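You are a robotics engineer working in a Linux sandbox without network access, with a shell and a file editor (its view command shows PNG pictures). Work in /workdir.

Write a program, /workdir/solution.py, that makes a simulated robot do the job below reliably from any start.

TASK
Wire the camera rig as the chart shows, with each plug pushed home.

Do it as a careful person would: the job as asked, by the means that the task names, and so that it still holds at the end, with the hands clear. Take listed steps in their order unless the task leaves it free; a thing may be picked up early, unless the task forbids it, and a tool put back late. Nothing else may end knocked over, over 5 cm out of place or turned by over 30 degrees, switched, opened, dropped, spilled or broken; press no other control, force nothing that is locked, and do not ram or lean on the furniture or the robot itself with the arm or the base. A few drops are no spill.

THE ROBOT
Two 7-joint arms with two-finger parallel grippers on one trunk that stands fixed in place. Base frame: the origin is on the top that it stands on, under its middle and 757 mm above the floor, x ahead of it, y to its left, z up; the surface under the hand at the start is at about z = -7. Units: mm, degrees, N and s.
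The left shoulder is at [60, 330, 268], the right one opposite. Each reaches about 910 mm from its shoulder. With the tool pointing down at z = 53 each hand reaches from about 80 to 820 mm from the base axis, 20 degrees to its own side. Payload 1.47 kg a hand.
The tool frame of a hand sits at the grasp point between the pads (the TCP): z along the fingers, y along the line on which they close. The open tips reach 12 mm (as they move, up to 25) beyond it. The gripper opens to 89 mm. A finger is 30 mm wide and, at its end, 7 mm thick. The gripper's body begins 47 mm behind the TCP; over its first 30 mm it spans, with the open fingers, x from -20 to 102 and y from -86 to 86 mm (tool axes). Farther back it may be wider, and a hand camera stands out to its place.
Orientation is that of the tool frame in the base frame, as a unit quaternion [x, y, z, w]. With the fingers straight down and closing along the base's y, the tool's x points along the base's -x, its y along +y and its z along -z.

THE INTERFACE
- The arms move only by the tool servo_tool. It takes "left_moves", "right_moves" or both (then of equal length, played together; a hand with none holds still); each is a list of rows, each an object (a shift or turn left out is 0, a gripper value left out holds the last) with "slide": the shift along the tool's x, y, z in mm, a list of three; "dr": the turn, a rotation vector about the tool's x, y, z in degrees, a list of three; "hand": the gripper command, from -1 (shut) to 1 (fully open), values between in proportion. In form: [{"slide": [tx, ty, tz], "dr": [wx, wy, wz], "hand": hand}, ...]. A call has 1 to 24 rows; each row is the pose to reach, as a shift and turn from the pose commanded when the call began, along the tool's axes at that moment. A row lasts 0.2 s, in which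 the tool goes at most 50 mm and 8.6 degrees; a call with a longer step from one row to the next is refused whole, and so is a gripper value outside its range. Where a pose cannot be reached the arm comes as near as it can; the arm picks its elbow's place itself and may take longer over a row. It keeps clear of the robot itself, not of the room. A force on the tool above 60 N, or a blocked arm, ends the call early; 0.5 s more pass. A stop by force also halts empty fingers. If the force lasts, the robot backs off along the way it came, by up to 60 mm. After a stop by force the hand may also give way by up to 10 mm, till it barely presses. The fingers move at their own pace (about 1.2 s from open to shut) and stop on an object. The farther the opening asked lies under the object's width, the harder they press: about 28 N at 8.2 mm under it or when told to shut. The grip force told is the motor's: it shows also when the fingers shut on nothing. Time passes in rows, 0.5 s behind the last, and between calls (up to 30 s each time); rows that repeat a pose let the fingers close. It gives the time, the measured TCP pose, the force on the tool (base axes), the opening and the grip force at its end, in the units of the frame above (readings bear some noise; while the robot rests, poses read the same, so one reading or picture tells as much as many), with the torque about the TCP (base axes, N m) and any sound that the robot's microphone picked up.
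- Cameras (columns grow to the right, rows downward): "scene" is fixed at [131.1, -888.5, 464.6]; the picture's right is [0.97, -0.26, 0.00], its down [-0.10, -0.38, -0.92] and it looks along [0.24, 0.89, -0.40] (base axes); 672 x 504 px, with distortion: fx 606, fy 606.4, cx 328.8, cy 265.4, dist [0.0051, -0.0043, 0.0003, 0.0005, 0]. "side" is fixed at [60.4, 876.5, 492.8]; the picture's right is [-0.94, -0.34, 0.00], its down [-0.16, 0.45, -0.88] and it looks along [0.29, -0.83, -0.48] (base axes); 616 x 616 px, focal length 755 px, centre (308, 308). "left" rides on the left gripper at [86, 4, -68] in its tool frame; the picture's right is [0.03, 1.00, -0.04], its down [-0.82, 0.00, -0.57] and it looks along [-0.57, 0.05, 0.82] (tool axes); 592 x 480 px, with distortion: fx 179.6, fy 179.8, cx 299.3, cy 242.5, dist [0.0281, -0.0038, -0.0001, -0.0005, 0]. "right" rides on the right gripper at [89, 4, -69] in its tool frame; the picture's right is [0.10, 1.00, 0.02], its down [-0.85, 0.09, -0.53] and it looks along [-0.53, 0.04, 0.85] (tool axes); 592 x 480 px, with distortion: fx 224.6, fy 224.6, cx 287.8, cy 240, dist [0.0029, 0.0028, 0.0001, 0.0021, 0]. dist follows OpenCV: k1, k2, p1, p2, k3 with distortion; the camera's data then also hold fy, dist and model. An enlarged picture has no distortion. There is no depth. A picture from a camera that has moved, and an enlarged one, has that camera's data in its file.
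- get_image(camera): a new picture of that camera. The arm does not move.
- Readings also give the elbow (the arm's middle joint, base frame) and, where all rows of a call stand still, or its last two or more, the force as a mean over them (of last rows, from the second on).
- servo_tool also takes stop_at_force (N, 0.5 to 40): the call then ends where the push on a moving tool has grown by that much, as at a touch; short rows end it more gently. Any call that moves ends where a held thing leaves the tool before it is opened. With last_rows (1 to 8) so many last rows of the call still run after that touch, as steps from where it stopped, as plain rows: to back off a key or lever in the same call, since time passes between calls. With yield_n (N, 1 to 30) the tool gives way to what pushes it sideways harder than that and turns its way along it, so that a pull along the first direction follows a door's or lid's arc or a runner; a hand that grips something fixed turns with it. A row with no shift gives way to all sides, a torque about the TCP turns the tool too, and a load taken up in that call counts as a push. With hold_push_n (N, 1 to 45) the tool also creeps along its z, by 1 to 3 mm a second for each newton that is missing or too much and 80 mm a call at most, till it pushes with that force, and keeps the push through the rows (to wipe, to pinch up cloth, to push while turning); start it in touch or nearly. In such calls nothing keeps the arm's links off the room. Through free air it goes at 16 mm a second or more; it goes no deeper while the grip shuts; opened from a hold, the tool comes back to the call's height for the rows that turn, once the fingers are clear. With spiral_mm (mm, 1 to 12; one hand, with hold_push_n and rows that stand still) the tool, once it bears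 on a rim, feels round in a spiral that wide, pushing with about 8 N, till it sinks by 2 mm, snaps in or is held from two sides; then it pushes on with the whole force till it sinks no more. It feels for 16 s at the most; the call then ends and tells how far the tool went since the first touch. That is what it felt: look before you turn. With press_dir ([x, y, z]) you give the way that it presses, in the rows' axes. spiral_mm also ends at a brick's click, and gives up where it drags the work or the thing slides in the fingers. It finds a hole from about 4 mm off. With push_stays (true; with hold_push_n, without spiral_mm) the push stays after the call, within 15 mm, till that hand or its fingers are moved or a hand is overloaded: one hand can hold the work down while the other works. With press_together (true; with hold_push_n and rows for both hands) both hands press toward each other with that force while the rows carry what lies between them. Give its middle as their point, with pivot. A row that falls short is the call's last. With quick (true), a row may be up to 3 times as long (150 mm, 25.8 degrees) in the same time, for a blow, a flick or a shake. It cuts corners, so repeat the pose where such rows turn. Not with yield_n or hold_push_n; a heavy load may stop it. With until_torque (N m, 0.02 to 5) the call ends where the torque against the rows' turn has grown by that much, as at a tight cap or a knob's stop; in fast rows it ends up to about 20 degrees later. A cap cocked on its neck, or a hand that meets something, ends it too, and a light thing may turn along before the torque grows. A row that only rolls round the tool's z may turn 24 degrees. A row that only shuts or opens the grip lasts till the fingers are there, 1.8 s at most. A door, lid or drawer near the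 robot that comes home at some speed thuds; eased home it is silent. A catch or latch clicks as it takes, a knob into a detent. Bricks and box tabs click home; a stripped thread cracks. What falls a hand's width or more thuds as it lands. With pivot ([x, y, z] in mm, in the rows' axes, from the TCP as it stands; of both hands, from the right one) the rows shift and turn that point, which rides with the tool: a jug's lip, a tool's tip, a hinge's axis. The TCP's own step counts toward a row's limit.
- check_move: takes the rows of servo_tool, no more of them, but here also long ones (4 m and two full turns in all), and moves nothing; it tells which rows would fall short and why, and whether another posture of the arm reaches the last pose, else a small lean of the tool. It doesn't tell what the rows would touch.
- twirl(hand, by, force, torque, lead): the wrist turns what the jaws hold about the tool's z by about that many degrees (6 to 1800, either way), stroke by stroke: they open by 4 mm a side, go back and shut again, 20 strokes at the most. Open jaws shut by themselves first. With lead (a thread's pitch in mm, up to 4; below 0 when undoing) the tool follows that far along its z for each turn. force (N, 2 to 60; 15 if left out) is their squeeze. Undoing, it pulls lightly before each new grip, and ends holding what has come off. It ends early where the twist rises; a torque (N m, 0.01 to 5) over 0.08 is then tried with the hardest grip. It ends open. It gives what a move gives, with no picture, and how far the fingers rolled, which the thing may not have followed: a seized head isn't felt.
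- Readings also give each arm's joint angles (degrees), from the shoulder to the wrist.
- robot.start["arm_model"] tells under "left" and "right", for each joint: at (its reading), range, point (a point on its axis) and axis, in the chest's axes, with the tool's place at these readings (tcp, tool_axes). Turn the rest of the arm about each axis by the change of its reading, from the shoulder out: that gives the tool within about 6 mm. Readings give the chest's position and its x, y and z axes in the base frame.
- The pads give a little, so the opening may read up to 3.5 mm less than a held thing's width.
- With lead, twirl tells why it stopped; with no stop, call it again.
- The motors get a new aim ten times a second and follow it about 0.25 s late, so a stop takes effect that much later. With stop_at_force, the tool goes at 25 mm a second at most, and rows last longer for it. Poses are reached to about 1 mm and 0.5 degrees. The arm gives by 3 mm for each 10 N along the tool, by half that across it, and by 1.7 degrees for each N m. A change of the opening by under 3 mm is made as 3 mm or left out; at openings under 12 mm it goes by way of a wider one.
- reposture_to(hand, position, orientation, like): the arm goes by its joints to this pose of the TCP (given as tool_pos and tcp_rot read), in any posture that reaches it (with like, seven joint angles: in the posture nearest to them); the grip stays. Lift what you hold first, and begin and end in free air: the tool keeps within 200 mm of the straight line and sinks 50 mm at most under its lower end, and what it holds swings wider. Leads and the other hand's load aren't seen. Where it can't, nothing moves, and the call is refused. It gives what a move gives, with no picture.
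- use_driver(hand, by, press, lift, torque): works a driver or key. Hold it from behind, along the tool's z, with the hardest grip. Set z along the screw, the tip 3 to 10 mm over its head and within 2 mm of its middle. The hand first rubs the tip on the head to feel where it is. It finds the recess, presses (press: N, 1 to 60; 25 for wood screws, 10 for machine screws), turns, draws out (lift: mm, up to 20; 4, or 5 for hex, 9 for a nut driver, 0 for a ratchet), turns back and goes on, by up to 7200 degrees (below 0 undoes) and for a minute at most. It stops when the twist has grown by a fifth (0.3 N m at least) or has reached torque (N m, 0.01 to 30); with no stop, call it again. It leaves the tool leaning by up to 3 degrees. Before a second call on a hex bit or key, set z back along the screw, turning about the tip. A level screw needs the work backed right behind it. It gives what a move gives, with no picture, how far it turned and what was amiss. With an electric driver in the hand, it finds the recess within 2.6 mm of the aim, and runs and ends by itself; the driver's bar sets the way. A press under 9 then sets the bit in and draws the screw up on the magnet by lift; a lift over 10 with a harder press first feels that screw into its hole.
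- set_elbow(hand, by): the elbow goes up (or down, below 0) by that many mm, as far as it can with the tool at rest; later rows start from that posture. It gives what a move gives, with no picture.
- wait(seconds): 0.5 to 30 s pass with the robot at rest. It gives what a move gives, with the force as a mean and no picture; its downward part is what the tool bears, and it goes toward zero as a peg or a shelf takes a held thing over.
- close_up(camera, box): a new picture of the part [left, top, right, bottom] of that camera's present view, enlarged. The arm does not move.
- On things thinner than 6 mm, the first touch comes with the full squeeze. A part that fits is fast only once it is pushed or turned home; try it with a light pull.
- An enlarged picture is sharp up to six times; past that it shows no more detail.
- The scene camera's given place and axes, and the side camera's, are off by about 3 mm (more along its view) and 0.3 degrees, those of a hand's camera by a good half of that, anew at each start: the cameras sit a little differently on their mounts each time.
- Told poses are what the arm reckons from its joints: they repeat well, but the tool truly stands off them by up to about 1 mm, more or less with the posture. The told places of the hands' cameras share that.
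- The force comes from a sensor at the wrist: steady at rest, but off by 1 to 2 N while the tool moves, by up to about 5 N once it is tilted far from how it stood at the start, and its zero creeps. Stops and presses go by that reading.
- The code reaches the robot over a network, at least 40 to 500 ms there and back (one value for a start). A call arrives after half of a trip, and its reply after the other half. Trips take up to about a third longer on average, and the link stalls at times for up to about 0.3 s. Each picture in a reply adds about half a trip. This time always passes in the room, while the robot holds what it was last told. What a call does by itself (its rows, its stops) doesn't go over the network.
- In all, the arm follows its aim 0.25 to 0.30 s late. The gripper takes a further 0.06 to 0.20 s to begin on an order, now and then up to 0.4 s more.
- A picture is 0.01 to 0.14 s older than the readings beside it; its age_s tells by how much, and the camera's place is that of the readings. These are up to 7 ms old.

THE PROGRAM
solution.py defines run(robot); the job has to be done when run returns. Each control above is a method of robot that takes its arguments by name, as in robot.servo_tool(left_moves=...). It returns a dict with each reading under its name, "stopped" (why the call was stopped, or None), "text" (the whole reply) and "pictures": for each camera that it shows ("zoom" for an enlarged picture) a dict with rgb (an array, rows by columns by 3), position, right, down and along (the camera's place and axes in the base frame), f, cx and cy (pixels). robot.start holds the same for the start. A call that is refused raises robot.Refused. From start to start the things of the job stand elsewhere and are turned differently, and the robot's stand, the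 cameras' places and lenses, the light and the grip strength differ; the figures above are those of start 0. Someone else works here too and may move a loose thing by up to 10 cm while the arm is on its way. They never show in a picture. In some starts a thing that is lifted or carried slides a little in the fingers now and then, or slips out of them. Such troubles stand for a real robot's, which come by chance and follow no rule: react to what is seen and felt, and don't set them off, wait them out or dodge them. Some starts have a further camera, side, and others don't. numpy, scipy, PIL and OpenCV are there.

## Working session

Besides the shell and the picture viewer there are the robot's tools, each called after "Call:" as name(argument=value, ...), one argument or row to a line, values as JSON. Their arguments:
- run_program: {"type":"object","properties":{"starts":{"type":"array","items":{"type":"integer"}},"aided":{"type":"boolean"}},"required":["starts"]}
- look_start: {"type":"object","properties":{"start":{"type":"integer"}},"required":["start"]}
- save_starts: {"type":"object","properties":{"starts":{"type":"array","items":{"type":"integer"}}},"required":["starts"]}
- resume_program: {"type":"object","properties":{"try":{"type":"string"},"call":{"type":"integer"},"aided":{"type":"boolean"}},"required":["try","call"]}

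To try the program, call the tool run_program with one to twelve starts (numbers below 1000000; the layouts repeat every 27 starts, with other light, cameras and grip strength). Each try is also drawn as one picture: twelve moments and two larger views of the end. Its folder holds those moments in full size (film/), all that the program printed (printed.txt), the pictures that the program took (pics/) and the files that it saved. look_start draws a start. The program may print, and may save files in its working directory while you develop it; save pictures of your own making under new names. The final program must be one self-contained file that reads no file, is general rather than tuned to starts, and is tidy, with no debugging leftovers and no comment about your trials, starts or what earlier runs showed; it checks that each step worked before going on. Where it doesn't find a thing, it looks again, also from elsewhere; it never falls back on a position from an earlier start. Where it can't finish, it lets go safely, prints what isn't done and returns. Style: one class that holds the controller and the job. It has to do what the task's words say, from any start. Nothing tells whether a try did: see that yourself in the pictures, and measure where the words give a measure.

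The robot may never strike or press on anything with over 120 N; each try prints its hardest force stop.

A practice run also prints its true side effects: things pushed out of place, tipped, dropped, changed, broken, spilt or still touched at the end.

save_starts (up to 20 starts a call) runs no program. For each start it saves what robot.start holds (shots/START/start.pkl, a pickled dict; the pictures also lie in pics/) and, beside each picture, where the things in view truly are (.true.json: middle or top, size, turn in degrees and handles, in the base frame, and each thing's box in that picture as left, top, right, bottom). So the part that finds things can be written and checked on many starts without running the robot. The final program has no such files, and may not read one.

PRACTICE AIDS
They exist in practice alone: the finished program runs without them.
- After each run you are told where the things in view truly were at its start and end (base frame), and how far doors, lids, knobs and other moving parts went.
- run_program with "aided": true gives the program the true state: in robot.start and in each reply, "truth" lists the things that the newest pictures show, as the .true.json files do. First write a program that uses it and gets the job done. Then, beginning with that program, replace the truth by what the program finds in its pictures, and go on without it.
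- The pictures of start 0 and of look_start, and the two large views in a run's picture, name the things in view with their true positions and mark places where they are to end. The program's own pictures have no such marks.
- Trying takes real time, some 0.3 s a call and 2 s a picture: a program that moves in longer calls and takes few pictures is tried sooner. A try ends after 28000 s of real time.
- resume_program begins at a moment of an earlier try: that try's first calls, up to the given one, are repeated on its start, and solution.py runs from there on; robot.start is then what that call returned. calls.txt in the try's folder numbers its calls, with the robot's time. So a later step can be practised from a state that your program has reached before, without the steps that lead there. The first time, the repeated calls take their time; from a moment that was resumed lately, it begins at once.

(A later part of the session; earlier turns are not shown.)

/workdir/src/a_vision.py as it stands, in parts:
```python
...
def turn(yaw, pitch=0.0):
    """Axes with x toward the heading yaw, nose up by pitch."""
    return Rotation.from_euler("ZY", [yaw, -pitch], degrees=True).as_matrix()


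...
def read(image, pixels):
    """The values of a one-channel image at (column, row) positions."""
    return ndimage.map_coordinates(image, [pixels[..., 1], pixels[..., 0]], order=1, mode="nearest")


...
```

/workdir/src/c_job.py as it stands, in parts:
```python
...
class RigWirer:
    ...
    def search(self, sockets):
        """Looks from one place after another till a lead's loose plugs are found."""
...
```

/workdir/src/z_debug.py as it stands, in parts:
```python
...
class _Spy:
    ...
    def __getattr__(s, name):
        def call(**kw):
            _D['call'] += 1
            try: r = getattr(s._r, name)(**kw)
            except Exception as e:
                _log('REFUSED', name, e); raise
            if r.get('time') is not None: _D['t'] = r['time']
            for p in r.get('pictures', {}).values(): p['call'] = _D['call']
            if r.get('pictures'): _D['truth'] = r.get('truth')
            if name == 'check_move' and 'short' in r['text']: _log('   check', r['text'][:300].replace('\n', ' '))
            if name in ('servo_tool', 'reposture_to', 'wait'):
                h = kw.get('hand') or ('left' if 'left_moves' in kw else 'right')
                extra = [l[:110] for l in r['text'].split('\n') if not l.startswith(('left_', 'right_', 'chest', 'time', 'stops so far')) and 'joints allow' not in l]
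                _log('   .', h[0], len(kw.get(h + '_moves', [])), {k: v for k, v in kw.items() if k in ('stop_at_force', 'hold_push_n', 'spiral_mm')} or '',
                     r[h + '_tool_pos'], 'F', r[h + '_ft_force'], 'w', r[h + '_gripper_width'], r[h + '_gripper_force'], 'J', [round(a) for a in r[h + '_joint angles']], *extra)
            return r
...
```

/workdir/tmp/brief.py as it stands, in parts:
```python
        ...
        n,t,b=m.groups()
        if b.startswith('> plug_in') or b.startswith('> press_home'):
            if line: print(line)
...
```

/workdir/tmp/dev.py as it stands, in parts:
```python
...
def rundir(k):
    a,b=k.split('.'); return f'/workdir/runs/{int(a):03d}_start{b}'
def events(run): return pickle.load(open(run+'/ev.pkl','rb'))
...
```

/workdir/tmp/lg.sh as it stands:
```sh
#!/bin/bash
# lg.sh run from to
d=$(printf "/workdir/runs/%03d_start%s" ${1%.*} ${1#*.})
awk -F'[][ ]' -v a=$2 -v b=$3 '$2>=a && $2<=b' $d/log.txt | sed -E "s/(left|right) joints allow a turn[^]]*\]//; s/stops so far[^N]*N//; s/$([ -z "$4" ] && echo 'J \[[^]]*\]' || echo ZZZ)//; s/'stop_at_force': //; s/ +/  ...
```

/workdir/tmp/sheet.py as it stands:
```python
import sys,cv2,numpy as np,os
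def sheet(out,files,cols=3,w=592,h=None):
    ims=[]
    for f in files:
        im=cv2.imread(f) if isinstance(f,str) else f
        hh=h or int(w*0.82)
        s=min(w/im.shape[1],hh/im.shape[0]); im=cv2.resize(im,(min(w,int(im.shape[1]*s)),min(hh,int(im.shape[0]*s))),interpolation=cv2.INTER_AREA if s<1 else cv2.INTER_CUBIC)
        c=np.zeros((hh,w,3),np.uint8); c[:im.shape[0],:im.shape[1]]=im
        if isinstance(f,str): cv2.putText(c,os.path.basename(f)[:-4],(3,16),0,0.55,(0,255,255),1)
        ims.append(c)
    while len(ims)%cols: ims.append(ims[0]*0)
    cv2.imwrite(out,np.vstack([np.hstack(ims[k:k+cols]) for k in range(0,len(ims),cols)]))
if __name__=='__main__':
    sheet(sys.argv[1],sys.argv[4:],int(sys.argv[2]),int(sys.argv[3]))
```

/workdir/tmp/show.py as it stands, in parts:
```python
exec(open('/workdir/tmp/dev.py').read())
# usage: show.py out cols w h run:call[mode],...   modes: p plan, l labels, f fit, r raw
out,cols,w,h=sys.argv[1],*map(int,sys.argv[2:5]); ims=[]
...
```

View /workdir/tmp/a.png

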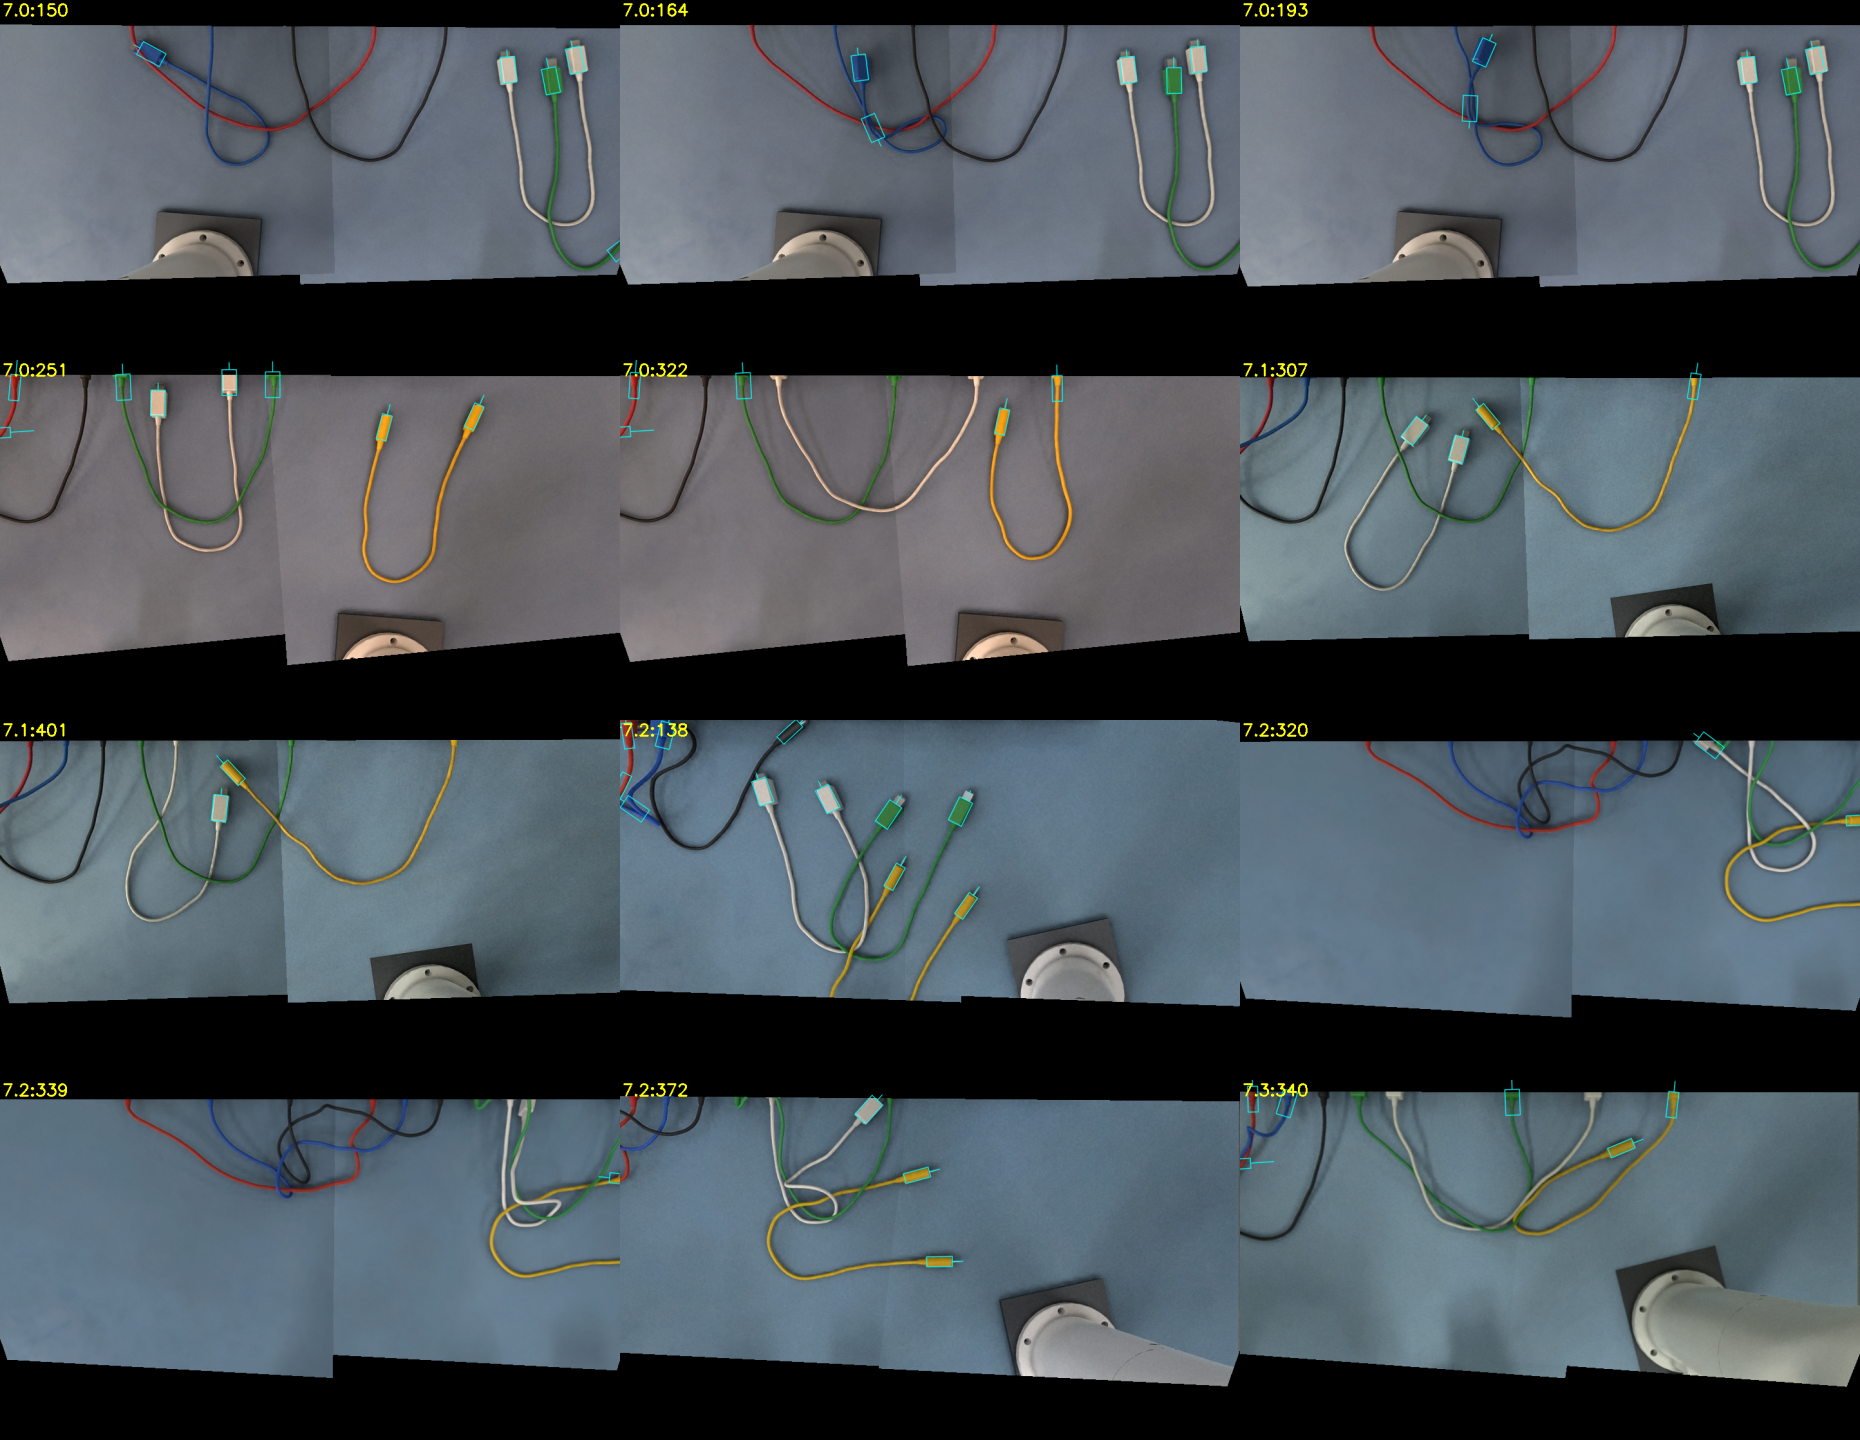

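```bash
cd /workdir && cat > tmp/depth.py <<'E'
exec(open('/workdir/tmp/dev.py').read())
import re
for k in sys.argv[1:]:
    run=rundir(k); rig=[e for e in events(run) if e['tag']=='plan'][0]['rig']; print(k,'scale',round(rig.scale,3)); out=[]
    for l in open(run+'/log.txt'):
        if '> plug_in' in l: s=[s for s in rig.sockets if f'name={s.name} colour' in l][0]
        m=re.search(r'\] +\. (\w) \d+ (\{.*?\})? \[(.*?)\] F',l)
        if m:
            t=int(l.split(']')[0].split()[1])
            p=np.array(eval(m[3]))
            if 'hold_push' in l:
                d=lambda p:((p-s.place)@turn(rig.yaw)+[5+16*rig.scale,0,-19.75]).round(1).tolist()
                out.append(f"{m[1]} {s.colour[:3]} {d(q)}>{d(p)} {t-t0}s {'S' if 'snap' in l else '-'}".replace(', ',' '))
            q=p; t0=t
    for i in range(0,len(out),3): print(' | '.join(out[i:i+3]))
E
python tmp/depth.py 7.0 7.1 7.2 7.3; python tmp/show.py a 5 370 300 7.1:122f,127f,286f,291f,218f 7.0:140f,246f,298f 7.2:263f 7.3:193f
```

```text
7.0 scale 0.994
l red [-29.4 0.1 1.0]>[3.6 0.5 -0.5] 7s S | l red [-28.5 1.2 1.3]>[3.6 0.9 -0.6] 6s S | l bla [-8.6 0.5 1.6]>[3.1 0.8 1.3] 8s S
l bla [-9.0 0.6 1.3]>[1.1 0.6 1.8] 4s S | l blu [-10.7 0.2 3.7]>[1.8 0.5 2.1] 5s S | r gre [-12.4 0.3 1.3]>[1.2 0.3 0.9] 6s -
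r gre [-11.5 0.2 -0.5]>[3.4 0.2 -0.7] 6s S | r gre [-12.3 0.4 2.0]>[-1.3 0.4 2.8] 4s S | r whi [-8.1 0.0 0.3]>[0.8 -0.1 1.1] 7s S
r whi [-11.6 0.3 1.5]>[0.9 1.2 3.1] 12s S | r yel [-14.8 -0.0 -1.4]>[-0.1 -0.5 2.2] 6s S | r yel [-13.5 -0.0 0.3]>[0.4 0.3 -0.1] 4s S
7.1 scale 1.025
l bla [-8.4 -0.3 1.3]>[3.5 -0.3 3.1] 6s S | l bla [-9.5 0.3 0.6]>[3.1 -0.1 2.2] 10s S | l red [-28.4 0.0 0.4]>[3.3 0.1 0.0] 7s S
l red [-28.9 -0.1 1.3]>[2.8 0.2 0.1] 7s S | l blu [-10.1 -0.1 3.3]>[3.1 0.7 3.2] 14s - | l blu [-10.0 0.4 2.6]>[3.6 0.6 2.2] 8s S
l blu [-8.8 0.6 2.0]>[2.0 0.7 5.2] 20s - | l blu [-8.6 0.7 5.1]>[0.7 1.0 6.6] 13s - | l blu [-11.2 0.4 1.3]>[-0.1 -0.3 2.7] 9s S
r gre [-12.1 0.2 1.6]>[1.0 0.5 1.2] 4s S | r gre [-12.8 -0.4 4.4]>[-1.4 1.2 4.3] 4s - | r gre [-12.7 1.5 4.3]>[-1.0 1.4 4.1] 4s -
r gre [-12.0 0.5 3.6]>[1.2 1.0 3.5] 4s - | r gre [-13.9 -0.4 -0.5]>[2.7 1.0 -0.6] 4s S | r yel [-12.7 0.2 -0.2]>[3.4 0.3 -0.3] 5s S
r yel [-12.1 0.4 0.2]>[3.5 0.7 -1.3] 8s - | r yel [-9.0 0.9 -0.7]>[3.3 0.7 -1.2] 14s - | r yel [-8.3 1.2 -1.6]>[3.7 0.6 -1.6] 7s -
r yel [-16.9 1.1 -1.7]>[-4.8 1.6 -1.1] 5s - | r yel [-15.1 0.9 -2.0]>[-1.8 1.8 -0.9] 14s - | r yel [-10.8 1.3 1.0]>[3.6 1.0 -1.0] 10s -
r yel [-12.6 1.8 1.9]>[-3.6 1.0 1.3] 4s - | r yel [-12.0 0.1 0.2]>[-1.9 0.8 1.0] 4s - | r yel [-11.9 1.9 -0.9]>[1.5 1.3 0.0] 4s -
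r whi [-8.1 0.5 0.9]>[2.9 0.8 1.8] 8s S | r whi [-9.5 1.1 -1.0]>[2.4 0.8 1.2] 6s S
7.2 scale 0.97
l red [-28.1 0.2 0.8]>[3.3 0.2 -1.7] 5s S | l red [-27.5 -0.0 0.1]>[3.2 0.7 -1.2] 5s S | l blu [-9.8 -0.8 3.3]>[2.5 0.5 0.5] 7s S
l blu [-9.7 0.3 1.8]>[3.0 0.5 0.9] 8s S | l bla [-18.0 -0.1 -0.7]>[4.1 -0.3 -1.7] 5s S | l bla [-8.2 -0.3 1.2]>[1.9 0.5 0.5] 4s S
r gre [-11.2 -0.1 1.7]>[3.2 0.5 -0.1] 4s S | r gre [-11.6 0.2 4.9]>[3.7 -0.2 3.5] 7s - | l gre [-13.5 0.5 2.5]>[2.8 -0.4 -0.4] 4s S
r whi [-6.2 1.2 -2.4]>[1.9 0.4 1.5] 10s - | r whi [-7.0 0.9 -2.6]>[1.5 0.1 -1.1] 5s S | r yel [-12.7 0.6 -0.7]>[3.1 1.0 -0.9] 4s S
r yel [-13.2 -0.0 -0.8]>[3.2 0.6 -1.6] 4s S
7.3 scale 0.995
l red [-28.4 -0.4 0.4]>[3.7 -0.3 -1.7] 6s S | l red [-27.6 -0.5 0.9]>[4.3 0.3 -2.3] 5s S | l blu [-8.5 -1.1 3.4]>[3.5 -0.6 1.5] 6s S
l blu [-10.0 -0.1 2.2]>[3.6 -0.3 0.4] 7s S | r bla [-7.3 0.8 0.5]>[4.4 0.0 0.0] 4s S | l bla [-14.7 0.1 -2.8]>[3.0 -0.4 -2.1] 5s S
r gre [-12.0 0.1 2.1]>[4.9 0.7 -0.6] 6s S | r gre [-12.7 0.6 0.3]>[3.4 0.5 -0.8] 4s S | l whi [-9.2 0.3 -0.6]>[2.3 0.3 -0.2] 5s S
r whi [-9.3 -0.2 -0.4]>[3.5 0.3 -1.0] 4s S | r yel [-13.6 -0.1 0.9]>[4.3 -0.1 -0.7] 7s - | r yel [-12.8 0.8 -1.0]>[3.4 0.4 -1.2] 5s S
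r yel [-12.8 0.5 -0.8]>[2.8 0.7 -0.7] 5s S
```

View /workdir/tmp/a.png

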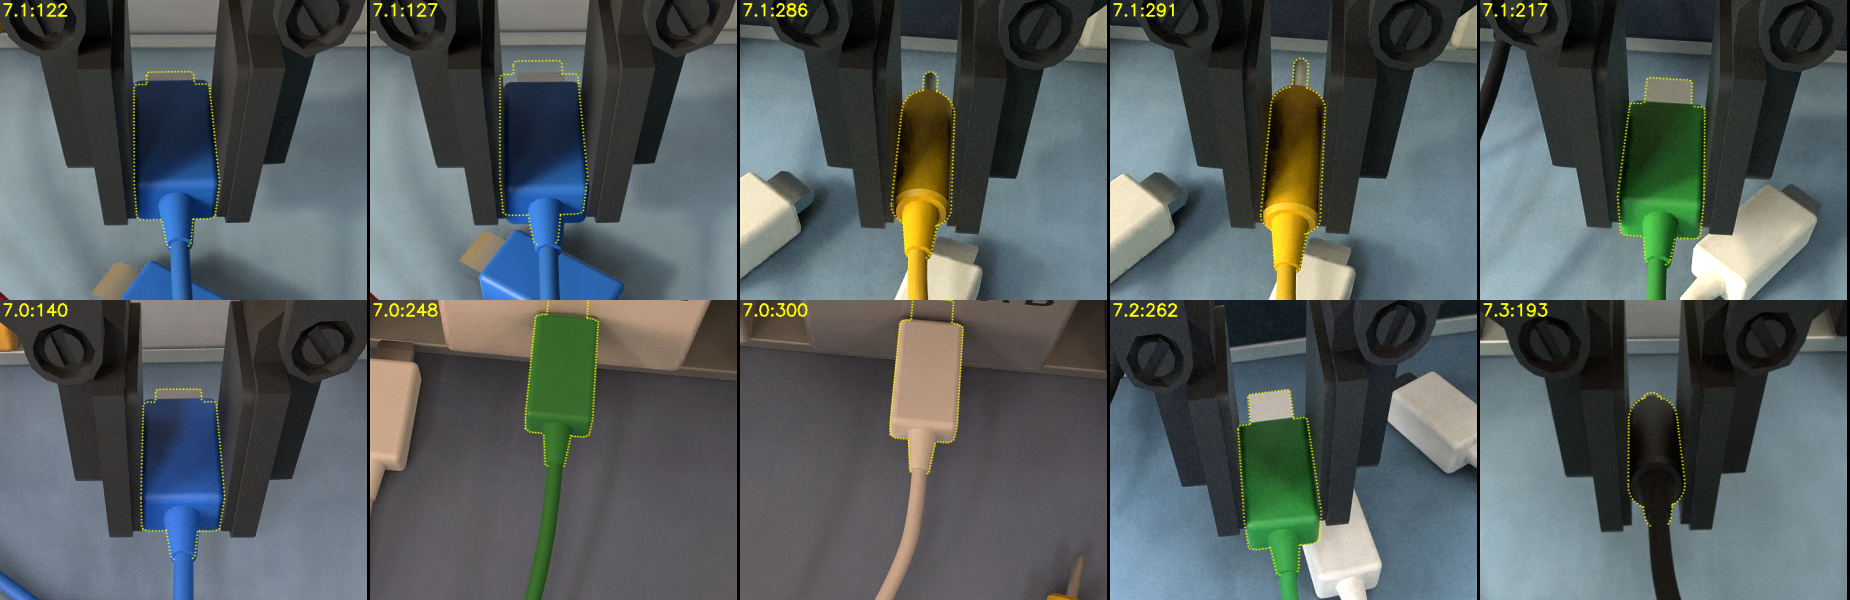

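```bash
cd /workdir && python tmp/show.py a 5 370 330 7.0:166c 7.1:140c 7.2:156c,172c,188c,271c,345c 7.3:187c 7.2:209c 7.1:240c && python tmp/show.py b 3 620 330 7.2:36p,56p,79p,98p,118p,154p,170p,206p,269p && python -c "
import cv2,numpy as np
a,b=cv2.imread('/workdir/tmp/a.png'),cv2.imread('/workdir/tmp/b.png'); cv2.imwrite('/workdir/tmp/a.png',np.vstack([a,b[:,:1850]]))"; tmp/lg.sh 7.2 159 164;  tmp/lg.sh 7.2 178 180; tmp/lg.sh 7.2 254 256
```

```text
[159 345] . l 4 [422.7 210.2 41.1] F [1.4 0.0 0.0] w 22.4 0.0 
[160 348] . l 10 {4.0} [422.7 210.4 18.8] F [1.4 -0.2 0.3] w 22.4 0.1 
[161 350] . l 5 {7.0} [411.9 192.6 18.9] F [1.3 0.1 -0.1] w 22.4 0.1 
[162 352] . l 1 [412.1 192.8 18.9] F [1.4 0.0 -0.1] w 12.0 25.9 
[162 352] < grip True
[162 352] < fetch {hand=left grip=[412.1 193.2 18.5 58.4 0. ] by_cord=False direct=True cost=0.44}
[163 358] . l 15 {7.0} [410.7 125.5 71.0] F [3.1 2.6 -0.8] w 12.0 25.5 stopped in row 9 FORCE
[163 358] < carry False
[163 358] < insert False
[163 358] > lay_down [left]
[164 362] . l 14 {7.0} [413.0 124.2 22.8] F [6.3 1.9 4.1] w 12.0 26.4 
[178 388] . l 1 [410.3 131.0 22.7] F [1.8 -1.1 0.8] w 12.0 26.2 
[178 388] < grip True
[178 388] < fetch {hand=left grip=[411.1 131. 18.5 26.1 0. ] by_cord=False direct=True cost=0.44}
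[179 390] . l 11 {7.0} [412.1 130.2 66.8] F [3.5 -1.9 -3.6] w 12.8 25.9 stopped in row 4 FORCE
[179 390] < carry False
[179 390] < insert False
[179 390] > lay_down [left]
[180 394] . l 13 {7.0} [412.4 130.7 21.8] F [2.0 -0.5 2.5] w 12.0 26.5 
[254 548] . r 9 {4.0} [355.6 -149.3 22.1] F [0.7 -0.3 1.7] w 27.6 0.1 stopped in row 9 FORCE
[255 550] . r 1 [354.9 -148.8 22.3] F [1.0 0.3 2.2] w 17.6 26.1 stopped in row 1 the held thing left the tool; the commanded pose is now the measured one
[255 550] < grip True
[255 550] < fetch {hand=right grip=[ 354.1 -149.6 18.5 -49.2 0. ] by_cord=False direct=True cost=0.40}
[256 560] . r 13 {7.0} [390.8 4.8 44.8] F [-0.1 -0.4 -0.3] w 17.6 25.8 
[256 560] < carry True
```

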